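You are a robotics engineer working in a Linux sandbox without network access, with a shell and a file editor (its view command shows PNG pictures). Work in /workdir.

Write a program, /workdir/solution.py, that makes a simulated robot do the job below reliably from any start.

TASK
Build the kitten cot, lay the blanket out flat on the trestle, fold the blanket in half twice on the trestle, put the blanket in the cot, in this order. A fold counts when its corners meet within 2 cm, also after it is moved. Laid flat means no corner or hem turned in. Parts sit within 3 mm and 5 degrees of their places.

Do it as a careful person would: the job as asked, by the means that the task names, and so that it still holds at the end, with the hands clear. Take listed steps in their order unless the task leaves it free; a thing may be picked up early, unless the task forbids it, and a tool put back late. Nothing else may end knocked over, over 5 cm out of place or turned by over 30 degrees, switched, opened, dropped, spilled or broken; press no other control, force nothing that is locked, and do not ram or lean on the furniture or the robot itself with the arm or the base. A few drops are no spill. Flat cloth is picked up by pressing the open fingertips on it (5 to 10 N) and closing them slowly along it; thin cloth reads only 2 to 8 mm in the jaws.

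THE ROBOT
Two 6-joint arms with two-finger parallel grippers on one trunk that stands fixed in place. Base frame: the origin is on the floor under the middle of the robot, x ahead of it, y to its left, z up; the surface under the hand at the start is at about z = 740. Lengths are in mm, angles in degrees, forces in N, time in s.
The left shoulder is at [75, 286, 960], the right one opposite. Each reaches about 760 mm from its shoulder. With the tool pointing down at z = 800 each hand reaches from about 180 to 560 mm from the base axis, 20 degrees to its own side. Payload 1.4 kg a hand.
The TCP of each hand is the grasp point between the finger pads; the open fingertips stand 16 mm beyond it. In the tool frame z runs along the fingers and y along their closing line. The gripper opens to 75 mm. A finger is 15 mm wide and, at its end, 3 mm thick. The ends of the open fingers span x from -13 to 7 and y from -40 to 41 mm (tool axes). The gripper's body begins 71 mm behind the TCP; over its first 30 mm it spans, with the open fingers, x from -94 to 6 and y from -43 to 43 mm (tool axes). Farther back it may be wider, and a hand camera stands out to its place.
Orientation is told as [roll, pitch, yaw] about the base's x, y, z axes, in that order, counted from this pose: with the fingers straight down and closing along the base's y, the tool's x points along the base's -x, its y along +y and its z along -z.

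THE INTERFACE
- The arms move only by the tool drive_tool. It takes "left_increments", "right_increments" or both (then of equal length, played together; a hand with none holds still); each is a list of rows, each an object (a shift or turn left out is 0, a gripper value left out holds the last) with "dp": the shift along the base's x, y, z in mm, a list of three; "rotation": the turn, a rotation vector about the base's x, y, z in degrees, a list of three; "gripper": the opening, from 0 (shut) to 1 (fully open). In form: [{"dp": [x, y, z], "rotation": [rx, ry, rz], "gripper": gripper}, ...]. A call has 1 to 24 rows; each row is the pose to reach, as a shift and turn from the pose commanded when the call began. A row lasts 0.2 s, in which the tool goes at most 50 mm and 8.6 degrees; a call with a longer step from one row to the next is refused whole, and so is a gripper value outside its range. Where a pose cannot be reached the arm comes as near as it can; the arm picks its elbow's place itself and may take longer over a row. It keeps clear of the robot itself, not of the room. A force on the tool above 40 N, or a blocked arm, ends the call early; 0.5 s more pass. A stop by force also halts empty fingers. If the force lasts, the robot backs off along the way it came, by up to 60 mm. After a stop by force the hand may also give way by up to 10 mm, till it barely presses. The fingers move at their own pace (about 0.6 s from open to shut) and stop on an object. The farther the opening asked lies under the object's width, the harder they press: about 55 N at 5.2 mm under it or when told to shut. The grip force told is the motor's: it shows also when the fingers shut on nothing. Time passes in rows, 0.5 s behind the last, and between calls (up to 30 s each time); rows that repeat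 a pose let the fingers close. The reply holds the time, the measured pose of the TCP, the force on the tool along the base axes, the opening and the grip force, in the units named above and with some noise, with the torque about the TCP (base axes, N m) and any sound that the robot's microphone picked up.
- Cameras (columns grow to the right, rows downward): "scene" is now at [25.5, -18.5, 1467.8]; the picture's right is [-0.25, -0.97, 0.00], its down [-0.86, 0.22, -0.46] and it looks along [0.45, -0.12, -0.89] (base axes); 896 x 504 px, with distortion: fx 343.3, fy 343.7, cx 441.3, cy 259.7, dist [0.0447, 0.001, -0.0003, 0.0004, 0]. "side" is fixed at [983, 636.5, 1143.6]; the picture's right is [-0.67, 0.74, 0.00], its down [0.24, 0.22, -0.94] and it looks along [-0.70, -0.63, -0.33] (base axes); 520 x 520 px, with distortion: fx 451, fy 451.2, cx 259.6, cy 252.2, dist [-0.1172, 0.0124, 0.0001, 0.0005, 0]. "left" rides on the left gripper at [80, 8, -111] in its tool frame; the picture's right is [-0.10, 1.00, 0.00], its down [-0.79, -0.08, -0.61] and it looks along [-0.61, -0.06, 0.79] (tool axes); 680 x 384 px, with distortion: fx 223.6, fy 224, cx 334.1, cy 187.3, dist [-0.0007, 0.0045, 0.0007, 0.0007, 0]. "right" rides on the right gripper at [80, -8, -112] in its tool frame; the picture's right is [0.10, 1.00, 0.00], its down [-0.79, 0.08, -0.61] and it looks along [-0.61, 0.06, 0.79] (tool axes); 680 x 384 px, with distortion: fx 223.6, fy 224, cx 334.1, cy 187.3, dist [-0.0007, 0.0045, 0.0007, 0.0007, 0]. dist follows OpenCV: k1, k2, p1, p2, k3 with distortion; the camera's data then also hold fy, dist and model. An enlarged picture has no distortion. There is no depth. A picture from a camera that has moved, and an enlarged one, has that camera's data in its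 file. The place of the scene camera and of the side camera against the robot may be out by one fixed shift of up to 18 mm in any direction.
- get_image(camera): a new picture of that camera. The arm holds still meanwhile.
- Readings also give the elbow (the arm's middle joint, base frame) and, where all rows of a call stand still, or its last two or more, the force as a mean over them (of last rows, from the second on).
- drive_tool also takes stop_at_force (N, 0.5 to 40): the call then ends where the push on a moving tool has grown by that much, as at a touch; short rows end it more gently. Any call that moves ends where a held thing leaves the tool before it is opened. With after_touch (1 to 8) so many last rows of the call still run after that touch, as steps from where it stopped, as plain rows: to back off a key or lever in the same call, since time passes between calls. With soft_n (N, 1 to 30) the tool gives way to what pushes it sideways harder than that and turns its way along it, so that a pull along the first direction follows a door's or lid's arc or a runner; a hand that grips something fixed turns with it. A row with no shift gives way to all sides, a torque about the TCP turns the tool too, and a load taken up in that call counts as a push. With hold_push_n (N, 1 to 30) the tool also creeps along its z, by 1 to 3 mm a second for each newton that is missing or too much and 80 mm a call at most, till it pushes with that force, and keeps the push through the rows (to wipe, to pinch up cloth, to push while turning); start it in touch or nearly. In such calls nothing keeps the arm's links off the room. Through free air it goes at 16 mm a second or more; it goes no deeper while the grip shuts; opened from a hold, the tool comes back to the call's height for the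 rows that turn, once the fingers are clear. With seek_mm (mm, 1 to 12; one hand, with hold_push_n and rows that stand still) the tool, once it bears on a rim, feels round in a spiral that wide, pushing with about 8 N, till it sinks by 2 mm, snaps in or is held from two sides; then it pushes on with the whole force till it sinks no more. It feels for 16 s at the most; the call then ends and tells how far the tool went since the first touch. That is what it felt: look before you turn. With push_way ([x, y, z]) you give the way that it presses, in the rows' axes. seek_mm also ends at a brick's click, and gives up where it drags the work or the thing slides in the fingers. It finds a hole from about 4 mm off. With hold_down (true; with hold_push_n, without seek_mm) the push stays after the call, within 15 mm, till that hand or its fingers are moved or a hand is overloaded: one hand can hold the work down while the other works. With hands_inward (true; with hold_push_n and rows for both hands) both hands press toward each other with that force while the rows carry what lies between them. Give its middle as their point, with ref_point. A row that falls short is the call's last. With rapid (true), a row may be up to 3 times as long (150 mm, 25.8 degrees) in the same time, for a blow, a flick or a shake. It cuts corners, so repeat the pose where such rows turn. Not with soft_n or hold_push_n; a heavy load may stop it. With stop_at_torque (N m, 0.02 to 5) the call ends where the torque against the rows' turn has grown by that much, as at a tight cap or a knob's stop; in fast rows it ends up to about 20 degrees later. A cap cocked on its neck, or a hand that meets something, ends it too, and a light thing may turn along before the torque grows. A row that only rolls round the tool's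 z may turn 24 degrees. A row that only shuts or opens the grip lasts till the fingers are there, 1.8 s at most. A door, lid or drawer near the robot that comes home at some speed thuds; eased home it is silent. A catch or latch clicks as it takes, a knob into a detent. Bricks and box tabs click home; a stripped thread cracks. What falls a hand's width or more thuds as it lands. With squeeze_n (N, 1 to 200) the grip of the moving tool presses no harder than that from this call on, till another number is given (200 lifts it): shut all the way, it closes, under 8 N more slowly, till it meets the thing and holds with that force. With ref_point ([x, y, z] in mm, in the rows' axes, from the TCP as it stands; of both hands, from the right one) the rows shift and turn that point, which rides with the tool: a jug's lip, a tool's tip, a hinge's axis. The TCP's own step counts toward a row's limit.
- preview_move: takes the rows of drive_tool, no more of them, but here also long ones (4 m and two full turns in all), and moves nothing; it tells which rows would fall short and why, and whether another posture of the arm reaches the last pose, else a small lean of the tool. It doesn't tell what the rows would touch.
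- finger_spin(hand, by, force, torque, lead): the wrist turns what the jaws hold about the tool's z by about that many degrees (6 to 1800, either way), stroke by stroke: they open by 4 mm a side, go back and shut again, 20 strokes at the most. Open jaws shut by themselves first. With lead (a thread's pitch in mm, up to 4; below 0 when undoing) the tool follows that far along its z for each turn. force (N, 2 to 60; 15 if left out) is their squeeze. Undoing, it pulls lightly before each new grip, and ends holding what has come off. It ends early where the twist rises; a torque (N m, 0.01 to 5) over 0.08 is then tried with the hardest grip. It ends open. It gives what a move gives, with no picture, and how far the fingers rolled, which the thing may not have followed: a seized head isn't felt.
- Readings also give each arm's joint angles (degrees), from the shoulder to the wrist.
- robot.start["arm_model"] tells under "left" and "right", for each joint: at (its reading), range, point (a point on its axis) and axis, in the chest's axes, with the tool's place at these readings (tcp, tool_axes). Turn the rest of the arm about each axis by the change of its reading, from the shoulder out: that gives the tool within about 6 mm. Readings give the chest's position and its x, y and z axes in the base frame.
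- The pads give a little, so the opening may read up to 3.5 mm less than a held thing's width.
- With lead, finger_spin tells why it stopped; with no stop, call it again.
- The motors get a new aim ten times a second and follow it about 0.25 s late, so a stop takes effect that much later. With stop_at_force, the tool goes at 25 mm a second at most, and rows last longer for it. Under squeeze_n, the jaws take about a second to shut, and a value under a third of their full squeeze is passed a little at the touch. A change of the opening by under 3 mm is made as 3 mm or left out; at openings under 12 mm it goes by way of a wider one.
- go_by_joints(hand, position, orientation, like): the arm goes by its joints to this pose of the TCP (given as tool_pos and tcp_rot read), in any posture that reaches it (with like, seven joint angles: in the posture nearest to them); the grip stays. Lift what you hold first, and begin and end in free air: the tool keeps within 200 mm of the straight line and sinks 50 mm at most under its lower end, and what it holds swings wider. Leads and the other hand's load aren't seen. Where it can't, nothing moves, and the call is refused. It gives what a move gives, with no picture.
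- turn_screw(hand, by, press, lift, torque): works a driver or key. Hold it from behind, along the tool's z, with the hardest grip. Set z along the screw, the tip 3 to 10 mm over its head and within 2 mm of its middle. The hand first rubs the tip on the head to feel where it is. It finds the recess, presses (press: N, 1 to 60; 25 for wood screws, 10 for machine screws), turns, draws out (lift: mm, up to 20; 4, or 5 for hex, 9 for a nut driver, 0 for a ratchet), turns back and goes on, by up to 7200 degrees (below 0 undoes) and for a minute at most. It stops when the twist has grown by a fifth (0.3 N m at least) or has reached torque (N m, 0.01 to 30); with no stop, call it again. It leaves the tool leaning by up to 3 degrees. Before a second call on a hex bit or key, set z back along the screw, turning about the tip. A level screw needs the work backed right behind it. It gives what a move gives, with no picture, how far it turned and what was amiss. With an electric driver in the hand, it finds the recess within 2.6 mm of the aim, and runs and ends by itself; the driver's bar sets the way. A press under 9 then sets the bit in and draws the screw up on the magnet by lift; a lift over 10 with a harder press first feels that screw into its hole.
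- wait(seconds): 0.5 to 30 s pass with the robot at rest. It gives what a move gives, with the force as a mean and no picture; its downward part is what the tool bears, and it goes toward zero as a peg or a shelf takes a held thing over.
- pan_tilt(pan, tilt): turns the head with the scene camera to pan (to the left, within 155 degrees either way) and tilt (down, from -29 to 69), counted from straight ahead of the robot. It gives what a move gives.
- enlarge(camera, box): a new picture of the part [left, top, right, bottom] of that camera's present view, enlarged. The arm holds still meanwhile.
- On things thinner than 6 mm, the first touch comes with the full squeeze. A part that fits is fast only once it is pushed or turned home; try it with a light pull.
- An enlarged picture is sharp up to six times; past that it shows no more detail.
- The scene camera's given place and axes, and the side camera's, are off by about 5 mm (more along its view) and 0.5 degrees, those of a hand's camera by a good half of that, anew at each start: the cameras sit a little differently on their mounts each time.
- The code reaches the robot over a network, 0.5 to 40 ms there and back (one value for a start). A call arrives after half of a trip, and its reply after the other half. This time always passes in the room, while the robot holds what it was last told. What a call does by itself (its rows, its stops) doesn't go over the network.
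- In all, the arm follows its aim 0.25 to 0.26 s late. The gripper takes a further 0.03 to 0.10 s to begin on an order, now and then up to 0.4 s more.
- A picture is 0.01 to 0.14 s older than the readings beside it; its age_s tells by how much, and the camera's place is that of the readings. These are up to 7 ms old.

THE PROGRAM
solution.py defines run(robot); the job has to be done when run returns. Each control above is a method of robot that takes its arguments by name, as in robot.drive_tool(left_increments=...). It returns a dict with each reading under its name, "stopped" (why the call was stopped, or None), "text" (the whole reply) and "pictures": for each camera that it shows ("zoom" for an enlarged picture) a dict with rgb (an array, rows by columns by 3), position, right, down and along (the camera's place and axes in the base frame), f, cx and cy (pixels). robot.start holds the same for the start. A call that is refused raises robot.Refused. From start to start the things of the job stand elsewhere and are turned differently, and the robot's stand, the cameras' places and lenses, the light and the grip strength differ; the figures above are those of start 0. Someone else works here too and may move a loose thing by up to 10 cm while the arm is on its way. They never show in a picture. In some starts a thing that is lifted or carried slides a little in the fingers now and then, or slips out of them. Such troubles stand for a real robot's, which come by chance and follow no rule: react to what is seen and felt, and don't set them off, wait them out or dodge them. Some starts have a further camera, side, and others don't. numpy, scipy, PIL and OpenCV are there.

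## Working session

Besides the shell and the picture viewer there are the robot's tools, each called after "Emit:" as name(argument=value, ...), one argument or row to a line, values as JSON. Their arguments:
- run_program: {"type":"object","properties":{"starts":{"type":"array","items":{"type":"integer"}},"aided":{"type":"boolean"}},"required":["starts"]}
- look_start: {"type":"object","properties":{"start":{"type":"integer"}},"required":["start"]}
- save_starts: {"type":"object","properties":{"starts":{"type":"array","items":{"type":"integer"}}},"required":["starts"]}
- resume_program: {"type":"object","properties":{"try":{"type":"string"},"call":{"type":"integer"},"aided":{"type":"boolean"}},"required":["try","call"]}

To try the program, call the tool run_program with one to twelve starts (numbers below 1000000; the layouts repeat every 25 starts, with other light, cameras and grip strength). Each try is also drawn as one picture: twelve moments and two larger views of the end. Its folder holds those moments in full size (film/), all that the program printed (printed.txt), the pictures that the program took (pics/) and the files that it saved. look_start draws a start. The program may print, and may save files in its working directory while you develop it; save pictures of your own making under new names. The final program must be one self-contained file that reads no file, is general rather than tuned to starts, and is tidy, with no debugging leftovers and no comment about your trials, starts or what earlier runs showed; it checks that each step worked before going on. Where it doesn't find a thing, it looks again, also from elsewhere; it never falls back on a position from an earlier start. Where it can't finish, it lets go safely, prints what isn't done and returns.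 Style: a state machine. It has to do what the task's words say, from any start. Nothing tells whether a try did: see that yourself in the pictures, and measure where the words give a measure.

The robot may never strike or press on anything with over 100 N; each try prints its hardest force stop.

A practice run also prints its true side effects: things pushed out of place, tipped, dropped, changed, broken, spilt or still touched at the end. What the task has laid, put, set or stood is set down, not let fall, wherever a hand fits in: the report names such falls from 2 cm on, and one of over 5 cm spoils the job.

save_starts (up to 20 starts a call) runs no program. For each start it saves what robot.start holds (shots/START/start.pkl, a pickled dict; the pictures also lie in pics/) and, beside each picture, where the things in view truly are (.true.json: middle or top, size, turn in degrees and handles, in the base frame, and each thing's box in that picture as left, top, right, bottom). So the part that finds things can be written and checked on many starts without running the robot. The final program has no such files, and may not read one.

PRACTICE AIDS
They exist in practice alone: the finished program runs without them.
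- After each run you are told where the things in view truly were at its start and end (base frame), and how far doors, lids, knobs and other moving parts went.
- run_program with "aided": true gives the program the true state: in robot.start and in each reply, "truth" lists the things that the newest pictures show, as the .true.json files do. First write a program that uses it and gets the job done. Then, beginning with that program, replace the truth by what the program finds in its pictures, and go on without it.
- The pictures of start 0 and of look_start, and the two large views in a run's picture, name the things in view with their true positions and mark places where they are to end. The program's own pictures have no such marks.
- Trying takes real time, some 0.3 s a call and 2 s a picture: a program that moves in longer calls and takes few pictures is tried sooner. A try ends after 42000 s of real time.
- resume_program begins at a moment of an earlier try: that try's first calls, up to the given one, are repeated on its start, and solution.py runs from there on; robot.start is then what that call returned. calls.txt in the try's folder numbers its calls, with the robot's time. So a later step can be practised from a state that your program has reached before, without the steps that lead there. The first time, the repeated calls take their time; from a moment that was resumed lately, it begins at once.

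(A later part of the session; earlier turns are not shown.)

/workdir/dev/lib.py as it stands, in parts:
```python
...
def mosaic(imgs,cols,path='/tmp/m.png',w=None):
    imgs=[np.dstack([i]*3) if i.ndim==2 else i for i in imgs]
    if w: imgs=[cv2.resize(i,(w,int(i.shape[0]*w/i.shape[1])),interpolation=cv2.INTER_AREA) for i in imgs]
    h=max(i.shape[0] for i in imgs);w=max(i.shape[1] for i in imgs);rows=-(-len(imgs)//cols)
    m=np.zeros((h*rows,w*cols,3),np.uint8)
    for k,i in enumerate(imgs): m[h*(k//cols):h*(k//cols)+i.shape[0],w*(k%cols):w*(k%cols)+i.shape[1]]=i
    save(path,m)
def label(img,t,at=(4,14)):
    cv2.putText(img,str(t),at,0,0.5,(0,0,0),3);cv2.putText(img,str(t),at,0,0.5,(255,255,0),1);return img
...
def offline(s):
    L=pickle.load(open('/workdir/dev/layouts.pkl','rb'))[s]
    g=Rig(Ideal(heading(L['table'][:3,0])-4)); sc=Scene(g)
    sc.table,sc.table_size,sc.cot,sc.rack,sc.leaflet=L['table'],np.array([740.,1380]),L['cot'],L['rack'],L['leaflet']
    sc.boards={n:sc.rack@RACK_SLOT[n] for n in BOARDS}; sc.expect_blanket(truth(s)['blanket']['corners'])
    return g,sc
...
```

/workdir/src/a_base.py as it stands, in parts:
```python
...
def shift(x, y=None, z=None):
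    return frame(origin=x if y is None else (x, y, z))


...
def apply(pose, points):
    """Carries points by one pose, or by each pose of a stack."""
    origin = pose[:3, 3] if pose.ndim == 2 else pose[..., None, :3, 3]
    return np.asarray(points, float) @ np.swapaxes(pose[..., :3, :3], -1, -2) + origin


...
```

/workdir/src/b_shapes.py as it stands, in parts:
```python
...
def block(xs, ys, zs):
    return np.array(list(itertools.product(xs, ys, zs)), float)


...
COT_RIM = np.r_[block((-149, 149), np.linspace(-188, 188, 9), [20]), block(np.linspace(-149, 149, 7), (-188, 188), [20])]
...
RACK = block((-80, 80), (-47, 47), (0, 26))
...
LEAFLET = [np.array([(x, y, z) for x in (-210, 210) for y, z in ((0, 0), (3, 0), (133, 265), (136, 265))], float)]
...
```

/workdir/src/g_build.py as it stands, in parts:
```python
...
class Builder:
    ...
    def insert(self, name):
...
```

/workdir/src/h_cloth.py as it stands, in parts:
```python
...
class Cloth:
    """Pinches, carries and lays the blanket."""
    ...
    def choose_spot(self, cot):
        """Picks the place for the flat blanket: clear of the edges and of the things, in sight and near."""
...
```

```bash
cd /workdir; cat src/e_survey.py; cat /tmp/t2.py 2>/dev/null; cat dev/sol_queue.py dev/sol_batch.py
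```

```text
# ---------------------------------------------------------------- finding the things

HAND_MARKS = np.array([(0, 38, 0), (0, -38, 0), (86, 0, -120)], float)
STANDING = ((0.01, 0.01, 5), (20, 20, 0.05))
RESTS = [np.array(q, float) for q in ((135, 35, 55, 80, 0, 0), (-15, 5, 80, 75, 0, 0), (100, -12, 95, 80, 0, 0))]


def rest_pose(hand, which=0):
    return tool_pose(hand, RESTS[which] * (SIDE[hand], 1, 1, 1, 1, 1))


def colour_masks(picture):
    red, blue = tints(picture.rgb)
    light = cv2.GaussianBlur(picture.rgb[..., 1], (0, 0), 0.8)
    green = (red < -0.11) & (blue > -0.42) & (blue < -0.04)
    level = np.median(light[green]) if green.any() else 100.0
    return {"green": green, "lawn": (red < 0) & (blue < -0.45),
            "wood": (red > 0.13) & (red < 0.5) & (blue < -0.3),
            "cloth": (red > 0.17) & (blue > -0.14) & (red + blue > 0.17),
            "white": (np.abs(red - 0.02) < 0.11) & (blue > -0.26) & (light > min(1.05 * level, 150))}


def largest(mask, share=1.0):
    """The largest patch of a mask, with those that have a given share of its size."""
    labels = ndimage.label(mask)[0]
    sizes = np.bincount(labels.ravel(), mask.ravel())
    return (sizes >= max(share * sizes.max(), 1))[labels]


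def opened(mask, size):
    return cv2.morphologyEx(mask.view(np.uint8), cv2.MORPH_OPEN, np.ones((size, size), np.uint8)).view(bool)


class Outline:
    """The blanket's silhouette, laid onto the trestle: points 2 mm apart, counter-clockwise."""

    def __init__(self, picture, on_table, needed=True, level=TABLE_Z + 4):
        self.picture, self.points = picture, np.zeros((0, 3))
        mask = opened(colour_masks(picture)["cloth"], 3).view(np.uint8)
        mask = cv2.morphologyEx(mask, cv2.MORPH_CLOSE, np.ones((3, 3), np.uint8))
        rims = [picture.on_level(rim[:, 0], level) for rim in
                cv2.findContours(mask, cv2.RETR_EXTERNAL, cv2.CHAIN_APPROX_NONE)[0] if len(rim) > 60]
        rims = [rim for rim in rims if on_table(rim).mean() > 0.5 and abs(enclosed(rim)) > 8000]
        if rims:
            rim = max(rims, key=lambda rim: abs(enclosed(rim)))
            rim = ndimage.gaussian_filter1d(rim if enclosed(rim) > 0 else rim[::-1], 1.5, axis=0, mode="wrap")
            rim = np.r_[rim, rim[:1]]
            run = np.r_[0, np.cumsum(norm(np.diff(rim, axis=0)))]
            self.points = np.stack([np.interp(np.arange(0, run[-1] - 1, 2.0), run, c) for c in rim.T], 1)
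            self.area = enclosed(self.points)
        elif needed:
            raise Unseen("the blanket is not in sight")

    def tips(self):
        """The points where the outline sticks out, the most corner-like first."""
        points, tips = self.points, []
        bend = turning(points, 12)
        for index in np.flatnonzero((bend == ndimage.maximum_filter1d(bend, 21, mode="wrap")) & (bend > 35)):
            near = (index + np.arange(-4, 5)) % len(points)
            tips.append(Tip(points, near[np.argmax(turning(points, 4)[near])]))
        return sorted(tips, key=lambda tip: -tip.score)

    def hem(self, corner, goal):
        """For what share of 30 cm a hem can be followed from a corner toward a point, on the trestle or on other layers."""
        along, runs = unit(at_height(goal - corner, 0)), np.arange(30, 330, 5)
        red = np.log(cv2.GaussianBlur(self.picture.rgb[..., 0], (0, 0), 1.2) + 5)
        strip = sample(red, self.picture.pixels(corner + runs[:, None, None] * along + np.arange(-122, 123)[:, None] * np.cross(EZ, along)))
        steps = ndimage.maximum_filter1d(np.clip(np.abs(strip[:, 4:] - strip[:, :-4]) / 0.03 - 1, 0, 1), 7, 1)
        slants, bows = block(np.arange(-80, 81, 2), np.arange(-80, 81, 8), [0]).T[:2, :, None]
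        return steps[np.arange(len(runs)), (120 + runs / 330 * (slants + bows * (1 - runs / 330))).astype(int)].mean(1).max()


class Tip:
    """A point of an outline, with the two edges that meet there and how much it looks like a true corner."""

    def __init__(self, points, index):
        self.index, self.point = index, points[index]
        arms = [points[(index + way * np.arange(2, 16)) % len(points)] for way in (1, -1)]
        self.edges = unit([arm[-4:].mean(0) - arm[:4].mean(0) for arm in arms])
        self.inward = heading(self.edges.sum(0))
        self.angle = np.degrees(np.arccos(self.edges[0] @ self.edges[1]))
        self.bow = max(np.abs(np.cross(edge, arm - arm.mean(0))[:, 2]).max() for edge, arm in zip(self.edges, arms))
        self.score = np.exp(-((self.angle - 88) / 22) ** 2 - (self.bow / 1.5) ** 2)


def turning(points, span):
    """By how many degrees a closed line turns left over a span of points on either side."""
    before, after = points - np.roll(points, span, 0), np.roll(points, -span, 0) - points
    return np.degrees(np.arctan2(np.cross(before, after)[:, 2], (before * after).sum(1)))


def enclosed(points):
    return np.cross(points, np.roll(points, -1, 0))[:, 2].sum() / 2


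class Scene:
    """Where the things of the job are, as far as they have been seen."""

    def __init__(self, rig):
        self.rig = rig
        self.table = self.table_size = self.cot = self.leaflet = self.rack = self.heap = None
        self.boards, self.seated, self.sightings = {}, [], {hand: [] for hand in HANDS}

    def boxes(self, *left_out):
        items = [(pose, np.concatenate(BOARDS[name])) for name, pose in self.boards.items() if name not in left_out]
        if self.cot is not None and "cot" not in left_out:
            items += [(self.cot, part) for part in COT_BOXES]
        if self.heap is not None and "blanket" not in left_out:
            items.append(self.heap)
        if self.rack is not None and "rack" not in left_out:
            items.append((self.rack, RACK))
        if self.leaflet is not None and "leaflet" not in left_out:
            items.append((self.leaflet @ frame(turn(EX, -26.6)), block((-210, 210), (0, 110), (0, 297))))
        return BODY + Boxes(items + ([] if "table" in left_out else TABLE_TOP.items))

    def room(self, points, cot=None):
        """How far points on the trestle are from the things that stand on it."""
        things = ((self.cot if cot is None else cot, COT_RIM), (self.rack, RACK), (self.leaflet, LEAFLET[0]))
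        return Boxes((pose, np.r_[part - 500 * EZ, part + 500 * EZ]) for pose, part in things if pose is not None).distance(points)

    def rest(self, hands=HANDS, which=0):
        self.rig.travel({hand: rest_pose(hand, which) for hand in hands}, self.boxes())

    def step_aside(self, hands, points):
        """Moves arms as little as it takes for the head camera to see the points."""
        rig, goals = self.rig, {}
        for hand in hands:
            if sight(rig.view.eye, points, rig.balls(hand)).min() > 12:
                continue
            now = rig.posture(hand)
            joints = np.array([(SIDE[hand] * swing, *bends, 0, np.clip(now[5] + SIDE[hand] * swing - now[0], -100, 100))
                               for swing in range(-40, 146, 5)
                               for bends in ((-12, 110, 70), (10, 95, 65), (35, 60, 70), (60, 30, 60))], float)
            balls = arm_balls(hand, joints)
            costs = (np.abs(joints - now).max(1) + 6 * np.maximum(15 - sight(rig.view.eye, points, balls).min(1), 0)
                     + 1e3 * (np.minimum(clearance(balls, self.boxes()), between(balls, rig.balls(OTHER[hand]))) < 35))
            goals[hand] = tool_pose(hand, joints[np.argmin(costs)])
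        if goals:
            rig.travel(goals, self.boxes())

    def make_way(self, hand, poses):
        """Takes the other arm out of the way of a hand that is to go to these poses."""
        rig = self.rig
        balls = arm_balls(hand, solve_arm(hand, np.asarray(poses))[0], load=rig.load[hand])
        for which in (2, 0):
            if between(balls, rig.balls(OTHER[hand])).min() < 80:
                self.rest([OTHER[hand]], which)

    def close_up(self, subject, points, camera="scene"):
        """A close-up of the cot or of a board, in which the robot and the other boards count as hidden."""
        rig = self.rig
        picture = rig.close_up(points, 8, camera)
        solids = [apply(pose, part * (1.02, 1.6, 1.03)) for name, pose in self.boards.items() if name != subject
                  for part in BOARDS[name]]
        for hand in HANDS:
            if subject == "cot" and len(rig.load[hand]):
                solids.append(apply(rig.pose(hand), rig.load[hand][:, None, :3] + block(*[(-8, 8)] * 3)).reshape(-1, 3))
            picture.hidden |= shade(picture, arm_balls(hand, rig.joints(hand), rig.gap(hand)), 3 if hand == camera else 9)
        picture.hidden |= fill(picture, solids + ([] if camera in HANDS else [BEAM + 3 * EX]))
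        return picture

    def view_from(self, hand, name, pose):
        """Views of a board over the cot by a hand's camera, whose place is taken from the cot."""
        solids = [apply(pose, part) for part in BOARDS[name]]
        picture = self.close_up(name, np.concatenate([apply(self.cot, COT_RIM), *solids]), hand)
        seen, support = fit_shape([(picture, wooden(picture), COT)], self.cot, (25, 8), (1, 6), solids, 1.0)
        trace("view", support, (inverse(self.cot) @ seen)[:3, 3], turn_vector((inverse(self.cot) @ seen)[:3, :3]))
        if support < 0.5:
            return []
        picture.pose = self.cot @ inverse(seen) @ picture.pose
        face = [part[part[:, 1] * apply(inverse(pose), picture.eye)[1] > 0] for part in BOARDS[name]]
        return [(picture, looks(picture), parts) for parts in (face, BOARDS[name])]

    def see_board(self, name, guess, loose, lookout=None):
        """The pose of a board near a guess, or None; a second view may come from the lookout hand."""
        picture = self.close_up(name, apply(guess, np.concatenate(BOARDS[name])))
        picture.hidden |= fill(picture, [apply(pose, solid) for pose, solid in ((self.rack, RACK), (self.leaflet, LEAFLET[0]))
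                                         if pose is not None])
        views = [(picture, colourless(picture), BOARDS[name])] + (self.view_from(lookout, name, guess) if lookout else [])
        sides = [apply(self.cot, part) for part in COT_BOXES[1:]]
        for picture, _, _ in views:
            picture.hidden |= fill(picture, [side for side in sides if apply(inverse(guess), side)[:, 2].max() > 0
                                             and guess[2, 3] < TABLE_Z + POST_TOP + 25])
        pose, support = fit_shape(views, guess, (24, 6), loose, swelling=1.0)
        trace("board", name, support, (inverse(guess) @ pose)[:3, 3], turn_vector((inverse(guess) @ pose)[:3, :3]), board=name, pose=inverse(self.cot) @ pose, show=(picture, BOARDS[name], pose))
        return pose if support > (0.7 if len(views) > 1 else 0.55) else None

    def balance_colours(self):
        """Scales the colours so that the robot's own grey beam has none."""
        view = self.rig.view
        pixels = view.pixels(block(np.linspace(60, 135, 12), np.linspace(-200, 200, 40), [900]))
        colour = np.median(sample(cv2.blur(view.rgb, (5, 5)), pixels[view.shows(pixels, 3)]), 0)
        if np.isfinite(colour).all():
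            self.rig.gains = self.rig.gains * np.clip(colour[1] / colour, 0.8, 1.25)

    def find_table(self, view):
        top = largest(opened(colour_masks(view)["green"], 5), 0.06)
        if top.sum() < 0.04 * top.size:
            return False
        rim = np.concatenate(cv2.findContours(top.view(np.uint8), cv2.RETR_EXTERNAL, cv2.CHAIN_APPROX_NONE)[0])
        centre, size, angle = cv2.minAreaRect(view.on_level(rim[:, 0], TABLE_Z)[:, :2].astype(np.float32))
        angle += 90 * (size[0] > size[1])
        angle += 180 * (toward(angle)[:2] @ centre < 0)
        self.table, self.table_size = frame(turn(EZ, angle), at_height(centre, TABLE_Z)), np.sort(size)
        return True

    def face_table(self):
        """Turns the head to the trestle, where it then stays."""
        rig = self.rig
        for pan in (None, 0, 50, -50):
            if pan is not None:
                rig.reading = rig.robot.pan_tilt(pan=pan, tilt=55)
            if self.find_table(rig.look()):
                ahead = unit(at_height(self.table[:3, 3], 0)) + self.table[:3, 0]
                rig.reading = rig.robot.pan_tilt(pan=float(heading(ahead)) - 4, tilt=55)
                if self.find_table(rig.look()):
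                    return
        raise Unseen("the trestle is not in sight")

    def places(self, step, inset):
        x, y = self.table_size / 2 - inset
        return apply(self.table, block(np.arange(-x, x, step), np.arange(-y, y, step), [0]))

    def evidence(self, colour, hidden=()):
        """+1 where the head camera shows a colour, -1 where it shows another, 0 where it can't tell."""
        view = self.rig.view
        masks = colour_masks(view)
        against = np.any([mask for name, mask in masks.items() if name not in (colour, "wood")], 0)
        unseen = fill(view, [BEAM, *hidden])
        for hand in HANDS:
            unseen |= shade(view, self.rig.balls(hand), 6)
            shoulder, elbow = arm_points(hand, self.rig.joints(hand))[0][:2]
            unseen |= shade(view, (np.linspace(shoulder, elbow, 8), np.full(8, 40)))
        return (masks[colour].astype(np.float32) - against) * ~unseen

    def find_cot(self):
        """Measures the cot where it was last seen, or else searches the trestle for it."""
        for guess in (self.cot, None):
            if guess is None:
                guess, _ = search_shape(self.rig.look(), COT, self.evidence("wood"), self.places(30, 120),
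                                        np.arange(0, 180, 10))
                old = self.table[:3, 0] if self.cot is None else self.cot[:3, 1]
                guess = guess @ frame(turn(EZ, 180 * (guess[:3, 1] @ old < 0)))
            picture = self.close_up("cot", apply(guess, np.concatenate(COT)))
            guess, support = fit_shape([(picture, wooden(picture), COT)], guess, (30, 10),
                                       (2, 20) if self.cot is None else STANDING)
            trace("cot", guess[:3, 3], heading(guess[:3, 0]), support)
            if support > 0.5:
                self.cot = guess
                self.boards.update({name: guess @ SEATS[name] for name in self.seated})
                return
        raise Unseen("the cot is not in sight")

    def level_camera(self):
        """Corrects the head camera so that the cot stands level on the trestle."""
        rig = self.rig
        change = shift(rig.view.eye) @ frame(turn(np.degrees(np.cross(self.cot[:3, 2], EZ)))) @ shift(-rig.view.eye)
        change = shift(0, 0, TABLE_Z - (change @ self.cot)[2, 3]) @ change
        rig.correction, rig.view.pose, self.cot = (change @ pose for pose in (rig.correction, rig.view.pose, self.cot))

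    def find_leaflet(self):
        view = self.rig.view
        yaws = heading(self.table[:3, 0]) - 90 + np.arange(-48, 49, 8)
        pose, score = search_shape(view, LEAFLET, self.evidence("white"), self.places(25, 130), yaws)
        if score > 0.4:
            pose, support = fit_shape([(view, colourless(view), LEAFLET)], pose, (40, 12), STANDING)
            trace("leaflet", pose[:3, 3], heading(pose[:3, 0]), score, support)
            self.leaflet = pose

    def find_rack(self, names):
        """Finds the rack by the boards that still stand in it."""
        parts = [apply(RACK_SLOT[name], part) for name in names for part in BOARDS[name]]
        hidden = [] if self.leaflet is None else [apply(self.leaflet, LEAFLET[0] * (1.04, 1.1, 1.03) + (0, -8, 0))]
        hidden += [apply(pose, part) for name, pose in self.boards.items() if name not in names for part in BOARDS[name]]
        view = self.rig.view
        evidence = self.evidence("white", hidden)
        evidence *= fill(view, [apply(self.table, block(*[(-s / 2 + 8, s / 2 - 8) for s in self.table_size], [0]))])
        places = self.places(14, 60)
        near = cv2.dilate(opened(evidence > 0, 2).view(np.uint8), np.ones((31, 31), np.uint8))
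        places = places[sample(near, view.pixels(places + 50 * EZ)) > 0]
        if not len(places):
            return False
        pose, score = search_shape(view, parts, evidence, places, np.arange(0, 360, 6))
        picture = self.rig.close_up(apply(pose, np.concatenate(parts)), 8)
        pose, support = fit_shape([(picture, colourless(picture), parts)], pose, (14, 5), ((0.2, 0.2, 4), (15, 15, 1)))
        trace("rack", pose[:3, 3], heading(pose[:3, 0]), score, support)
        if support > 0.55:
            self.rack = pose
            self.boards.update({name: pose @ RACK_SLOT[name] for name in names})
        return support > 0.55

    def seek_rack(self, names):
        for which in range(len(RESTS)):
            if which:
                self.rest(which=which)
                self.rig.look()
            if self.find_rack(names):
                return
        raise Unseen("the boards are not in sight")

    def see_hand(self, hand, reach):
        """The pose of a hand as the head camera sees it, or None."""
        rig = self.rig
        pose = rig.pose(hand)
        parts, rest = gripper_shape(hand, rig.gap(hand))
        picture = rig.close_up(apply(pose, np.concatenate(parts)), 16)
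        pose, support = fit_shape([(picture, dark_grey(picture), parts)], pose, (reach,), (3, 8),
                                  [apply(pose, part) for part in rest])
        pose, support = fit_shape([(picture, dark_grey(picture), parts)], pose, (reach / 2, 5), (3, 8),
                                  [apply(pose, part) for part in rest])
        trace("hand", hand, pose[:3, 3] - rig.pose(hand)[:3, 3], support)
        return pose if support > 0.65 else None

    def showing_postures(self, hand, count):
        """Varied postures over the work in which the head camera sees the fingers and the hand's camera."""
        rig, eye, rng = self.rig, self.rig.view.eye, np.random.default_rng(count)
        spots = apply(self.table, rng.uniform((-330, -480, 60), (60, 420, 230), (40000, 3)))
        turns = Rotation.from_euler("xyz", rng.uniform(-1, 1, (len(spots), 3)) * (50, 60, 130), True).as_matrix()
        poses = frame(turns @ DOWN, spots)
        joints, slack = rig.solve(hand, poses)
        joints, poses = joints[slack > 12], poses[slack > 12]
        marks = apply(poses, HAND_MARKS)
        behind = eye + (marks - eye) * (eye[2] - TABLE_Z) / (eye[2] - marks[..., 2:])
        facing = np.einsum("nij,ni->nj", poses[:, :3, :3], unit(eye - poses[:, :3, 3]))
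        centres, radii = arm_balls(hand, joints, fingers=False)
        joints = joints[self.on_table(behind, 40).all(1)
                        & ((behind[..., 0] > 240) | (np.abs(behind[..., 1]) > 620)).all(1)
                        & (facing[:, 2] > -0.75) & (np.abs(facing[:, 1]) < 0.75)
                        & (sight(eye, behind, (centres[:, :-2], radii[:-2])).min(1) > 22)
                        & (sight(eye, behind, rig.balls(OTHER[hand])).min(1) > 30)
                        & (clearance(arm_balls(hand, joints), self.boxes()) > 40)]
        spread = np.c_[joints[:, 3:] * (1, 1, 0.5), tool_pose(hand, joints)[:, :3, 3] / 3]
        chosen = [np.argmin(norm(spread - spread.mean(0)))]
        while len(chosen) < count:
            nearest = np.min([norm(spread - spread[i]) for i in chosen], 0)
            chosen.append(np.argsort(nearest)[int(0.97 * len(nearest))])
        trace("postures", hand, len(joints))
        tour = [rig.joints(hand)]
        while chosen:
            tour.append(joints[chosen.pop(int(np.argmin(np.abs(joints[chosen] - tour[-1]).max(1))))])
        return tour[1:]

    def check_hand(self, hand, reach=14):
        """Adds a sighting of a hand, if there is one to be had, and refits its arm's calibration."""
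        rig, seen = self.rig, self.see_hand(hand, reach)
        if seen is None:
            return
        marks = apply(seen, HAND_MARKS)
        self.sightings[hand].append((rig.told(hand), marks))
        told, marks = map(np.array, zip(*self.sightings[hand]))
        rays = unit(marks - rig.view.eye)

        def misses(values):
            error = apply(tool_pose(hand, Calibration(hand, values).joints(told)), HAND_MARKS) - marks - 3.0 * rays
            error -= 0.7 * rays * (error * rays).sum(-1, keepdims=True)
            return np.r_[np.ravel(error / (1 + (error / 3) ** 2) ** 0.25) / 1.5, values / Calibration.SPREAD]

        fit = optimize.least_squares(misses, rig.calibration[hand].values, x_scale=Calibration.SPREAD)
        trace("calibration", hand, len(told), fit.x[:9], fit.cost)
        aim = rig.calibration[hand].told(rig.posture(hand))
        rig.calibration[hand] = Calibration(hand, fit.x)
        rig.goal[hand] = tool_pose(hand, rig.calibration[hand].joints(aim))

    def calibrate(self):
        """Shows each hand to the head camera in several postures."""
        rig = self.rig
        for hand in HANDS:
            for count in (7, 10):
                if len(self.sightings[hand]) < 5:
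                    for posture in self.showing_postures(hand, count):
                        rig.travel({hand: tool_pose(hand, posture)}, self.boxes(), {hand: 75}, more=True)
                        rig.stay([hand])
                        self.check_hand(hand, 40 if len(self.sightings[hand]) < 3 else 20)
            if len(self.sightings[hand]) < 4:
                raise Trouble("the %s hand was not seen well enough" % hand)
            self.rest([hand], 2)

    def find_blanket(self):
        """The blanket's outline, from a close-up of where it was or else from a search of the trestle."""
        rig = self.rig
        for search in (self.heap is None, True):
            if search:
                around = Outline(rig.look(), self.on_table).points
            else:
                around = apply(self.heap[0], self.heap[1] * (1, 1, 0))
            picture = rig.close_up(around, 14)
            outline = Outline(picture, self.on_table, search)
            if len(outline.points) and picture.shows(picture.pixels(outline.points), 3).all():
                break
        self.expect_blanket(outline.points)
        return outline

    def expect_blanket(self, points):
        centre, size, angle = cv2.minAreaRect(np.asarray(points)[:, :2].astype(np.float32))
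        self.heap = (frame(turn(EZ, angle), at_height(centre, TABLE_Z)),
                     block(*[(-s / 2, s / 2) for s in size], (0, 75)))

    def on_table(self, points, inset=0.0):
        return (np.abs(apply(inverse(self.table), points)[..., :2]) < self.table_size / 2 - inset).all(-1)

    def survey(self):
        self.balance_colours()
        self.rest()
        self.face_table()
        self.find_cot()
        self.level_camera()
        self.find_table(self.rig.view)
        self.find_leaflet()
        self.find_blanket()
        self.seek_rack(list(BOARDS))
        self.rest(which=2)
        self.calibrate()
import sys; sys.path.insert(0,'/workdir/dev')
from lib import *
import lib
g,j,st=lib._Old(open('/workdir/runs/059_start13/cp101.pkl','rb')).load(); c=j.cloth; d=36
def pair(stations,B):
    opts={h:{f:[s.options(g,h,B,f) for s in row] for f in (0,1)} for h,row in stations.items()}
    out=[]
    for fl in itertools.product((0,1),repeat=2):
        (ja,ca),(jb,cb)=[opts[h][f][0] for h,f in zip(HANDS,fl)]
        if not len(ja) or not len(jb): out.append(f'{fl} -- {len(ja)} {len(jb)}'); continue
        ia,ib=np.argsort(ca)[:70],np.argsort(cb)[:70]
        A=arm_balls('left',ja[ia],50);Bb=arm_balls('right',jb[ib],50)
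        gap=np.array([between((a,A[1]),Bb) for a in A[0]]); T=ca[ia][:,None]+cb[ib]+jostling(gap); a,b=np.unravel_index(T.argmin(),T.shape)
        out.append(f'{fl} {T.min():.1f} g{gap[a,b]:.0f} {ang(stations,"left",ja[ia[a]],fl[0])}{ang(stations,"right",jb[ib[b]],fl[1])}')
    return ' | '.join(out)
def nips(F,kinds):
    way=heading(F[:3,0]); o={}
    for (h,s),k in zip(SIDE.items(),kinds):
        C=apply(F,(0,100*s,0))
        o[h]=[(Nip(C+d*toward(way-45*s),way+45*s,37.5,37.5,(2,0.5,4),level=F[2,3]) if k=='q' else Nip(C+60*toward(way-45*s),way-45*s,74,0,(2,0.5,4),14,level=F[2,3])).stations()[1]]
    return o

def ang(S,h,q,f): return Rotation.from_matrix(turn(EZ,90-S[h][0].closing)@tool_pose(h,q)[:3,:3]@turn(EZ,180*f)@DOWN).as_euler('ZXY',True)[[0,2,1]].round().astype(int)
def ends(F,kinds,w,run,up):
    way=heading(F[:3,0]); o={}
    for (h,s),k in zip(SIDE.items(),kinds):
        C=apply(F,(run,(w/2-25)*s,up))
        o[h]=[Station(C,way+45*s,0,(0.4,0.2,0.5),opening=40,margin=4,give=0,sway=-15*s) if k=='q' else Station(C,way-45*s,30,(0.4,0.4,0.3),opening=30,margin=4,give=0)]
    return o
if __name__=='__main__':
 for name,M,w,L in (('X',frame(turn(EZ,90),(0,-130,COT_FLOOR)),200,260),('Z',frame(turn(EZ,0),(-100,0,COT_FLOOR)),260,200)):
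  for kinds in ('qq','sq'):
   print(name,kinds)
   for x,y,yaw in ((430,-220,0),(410,-300,0),(460,-300,0),(420,-380,0)):
    cot=frame(turn(EZ,yaw-90),(x,y,740)); B=BODY+Boxes([(cot,p) for p in COT_BOXES[1:]]+[(cot@SEATS[n],np.concatenate(BOARDS[n])) for n in BOARDS])
    for run,up in ((25,30),(L,L-10)):
        S=ends(cot@M,kinds if name=='X' else kinds[::-1],w,run,up)
        if name=='Z': S={'left':S['right'],'right':S['left']}
        print(' ',x,y,up,pair(S,B))
import sys; sys.path.insert(0,'/workdir/dev')
from exp import *
@guard
def run(robot):
    VERBOSE[0]=False; exec(pop()); log('END')
import sys; sys.path.insert(0,'/workdir/dev')
from lib import *
@guard
def run(robot):
    VERBOSE[0]=False; CAP[0]=330; whole(robot,'MAKE_ROOM'); log('END')
```

```bash
cd /workdir; sed -n 1,60p src/b_shapes.py; cat > /tmp/lay.py <<'E'
import sys; sys.path.insert(0,'/workdir/dev')
from lib import *
import lib
lib.trace=lambda *a,**k:None
ims=[];S={}
for s in range(25):
    g,sc=offline(s); c=Cloth(g,sc); aside=shift(-100*sc.table[:3,1])@sc.cot; c.choose_spot(aside); S[s]=c.spot
    im=np.full((260,400,3),255,np.uint8); px=lambda p:np.round(np.c_[180-p[:,1]/4,250-p[:,0]/4]).astype(np.int32)
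    def poly(p,col): cv2.polylines(im,[cv2.convexHull(px(p))],True,col,1,cv2.LINE_AA)
    poly(apply(sc.table,block((-370,370),(-690,690),[0])),(0,160,0)); poly(apply(sc.cot,COT_RIM),(160,100,0)); poly(apply(sc.rack,RACK),(0,0,255)); poly(apply(sc.leaflet,LEAFLET[0]),(120,120,120)); poly(apply(c.spot,HEM),(255,0,120)); poly(BEAM,(0,0,0))
    for h in HANDS: cv2.circle(im,tuple(px(ARM_BASE[h][None])[0]),680//4,(200,200,255),1)
    label(im,s); ims.append(im)
pickle.dump(S,open('/workdir/dev/spots.pkl','wb'))
mosaic(ims,5)
E
python3 /tmp/lay.py
```

```text
# ---------------------------------------------------------------- rigid shapes and their outlines

def block(xs, ys, zs):
    return np.array(list(itertools.product(xs, ys, zs)), float)


def plate(outline, thickness=9.0):
    return np.array([(x, y, z) for x, z in outline for y in (-thickness / 2, thickness / 2)], float)


def mirrored(outline):
    return list(outline) + [(-x, z) for x, z in outline]


COT_FLOOR, POST_TOP, SLOT_Y, BOARD_HALF = 28.0, 85.0, 172.0, 134.0
COT = [block((-136, 136), (-188, 188), (20, COT_FLOOR))] + [
    part * (sx, sy, 1) for sx in (-1, 1) for sy in (-1, 1) for part in (
        block((136, 147), (0, 157), (12, 59)), block((135.5, 149), (156.5, 188), (0, POST_TOP)),
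        block((125.5, 136), (156.5, 166), (COT_FLOOR, POST_TOP)),
        block((125.5, 136), (178, 188), (COT_FLOOR, POST_TOP)))]
COT_BOXES = [block((-136, 136), (-188, 188), (0, COT_FLOOR))] + [
    part * (sx, 1, 1) for sx in (-1, 1) for part in (
        block((136, 147), (-157, 157), (0, 59)), block((125.5, 149), (156.5, 188), (0, POST_TOP)),
        block((125.5, 149), (-188, -156.5), (0, POST_TOP)))]
COT_RIM = np.r_[block((-149, 149), np.linspace(-188, 188, 9), [20]), block(np.linspace(-149, 149, 7), (-188, 188), [20])]
BOARDS = {
    "headboard": [plate(mirrored([(133, 0), (134, 5), (134, 61), (84.5, 111), (41, 114), (0, 115.5)]))]
    + [plate([(84.5 * s, 111), (75 * s, 149), (41 * s, 114), (60 * s, 100)]) for s in (-1, 1)],
    "footboard": [plate(mirrored([(133, 0), (134, 5), (134, 61), (67, 67.5), (0, 70)]))],
}
PAW = np.array([0.0, 0.0, 72.0])
SEATS = {"headboard": shift(0, SLOT_Y, COT_FLOOR), "footboard": shift(0, -SLOT_Y, COT_FLOOR)}
RACK = block((-80, 80), (-47, 47), (0, 26))
RACK_SLOT = {"headboard": shift(0, 25, 6), "footboard": shift(0, -25, 6)}
LEAFLET = [np.array([(x, y, z) for x in (-210, 210) for y, z in ((0, 0), (3, 0), (133, 265), (136, 265))], float)]


def gripper_shape(hand, gap):
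    """The finger ends and the hand camera, and the parts of the hand that may hide them."""
    inner, side = gap / 2 + 0.3, SIDE[hand]
    levels = ((15.4, -5.6, 2.1), (-12.6, -29.4, 7.5), (-28.6, -43.1, 14.5))
    parts = [np.array([(x, s * y, z) for z, back, thickness in pair for x in (back, 5.9)
                       for y in (inner, inner + thickness)])
             for s in (-1, 1) for pair in zip(levels, levels[1:])]
    along, right = unit([-0.61, -0.061 * side, 0.79]), unit([-0.1 * side, 0.995, 0])
    parts.append(block(*[(-10.1, 10.1)] * 3) @ [right, np.cross(along, right), along] + (86.5, 8.2 * side, -121.6))
    rest = [block((-96, 6), (s * inner, s * (inner + 18)), (-55, -27)) for s in (-1, 1)]
    rest += [block((-98, 8), (-inner - 24, inner + 24), (-78, -50)), block((-92, -10), (-33, 33), (-230, -70)),
             block((-20, 72), (5 * side - 7, 5 * side + 7), (-128, -112))]
    return parts, rest


def tints(rgb, blur=0.8):
    """Log ratios of red and of blue to green, which shade hardly changes."""
    logs = np.log(cv2.GaussianBlur(rgb.astype(np.float32), (0, 0), blur) + 6.0)
    return logs[..., 0] - logs[..., 1], logs[..., 2] - logs[..., 1]
```

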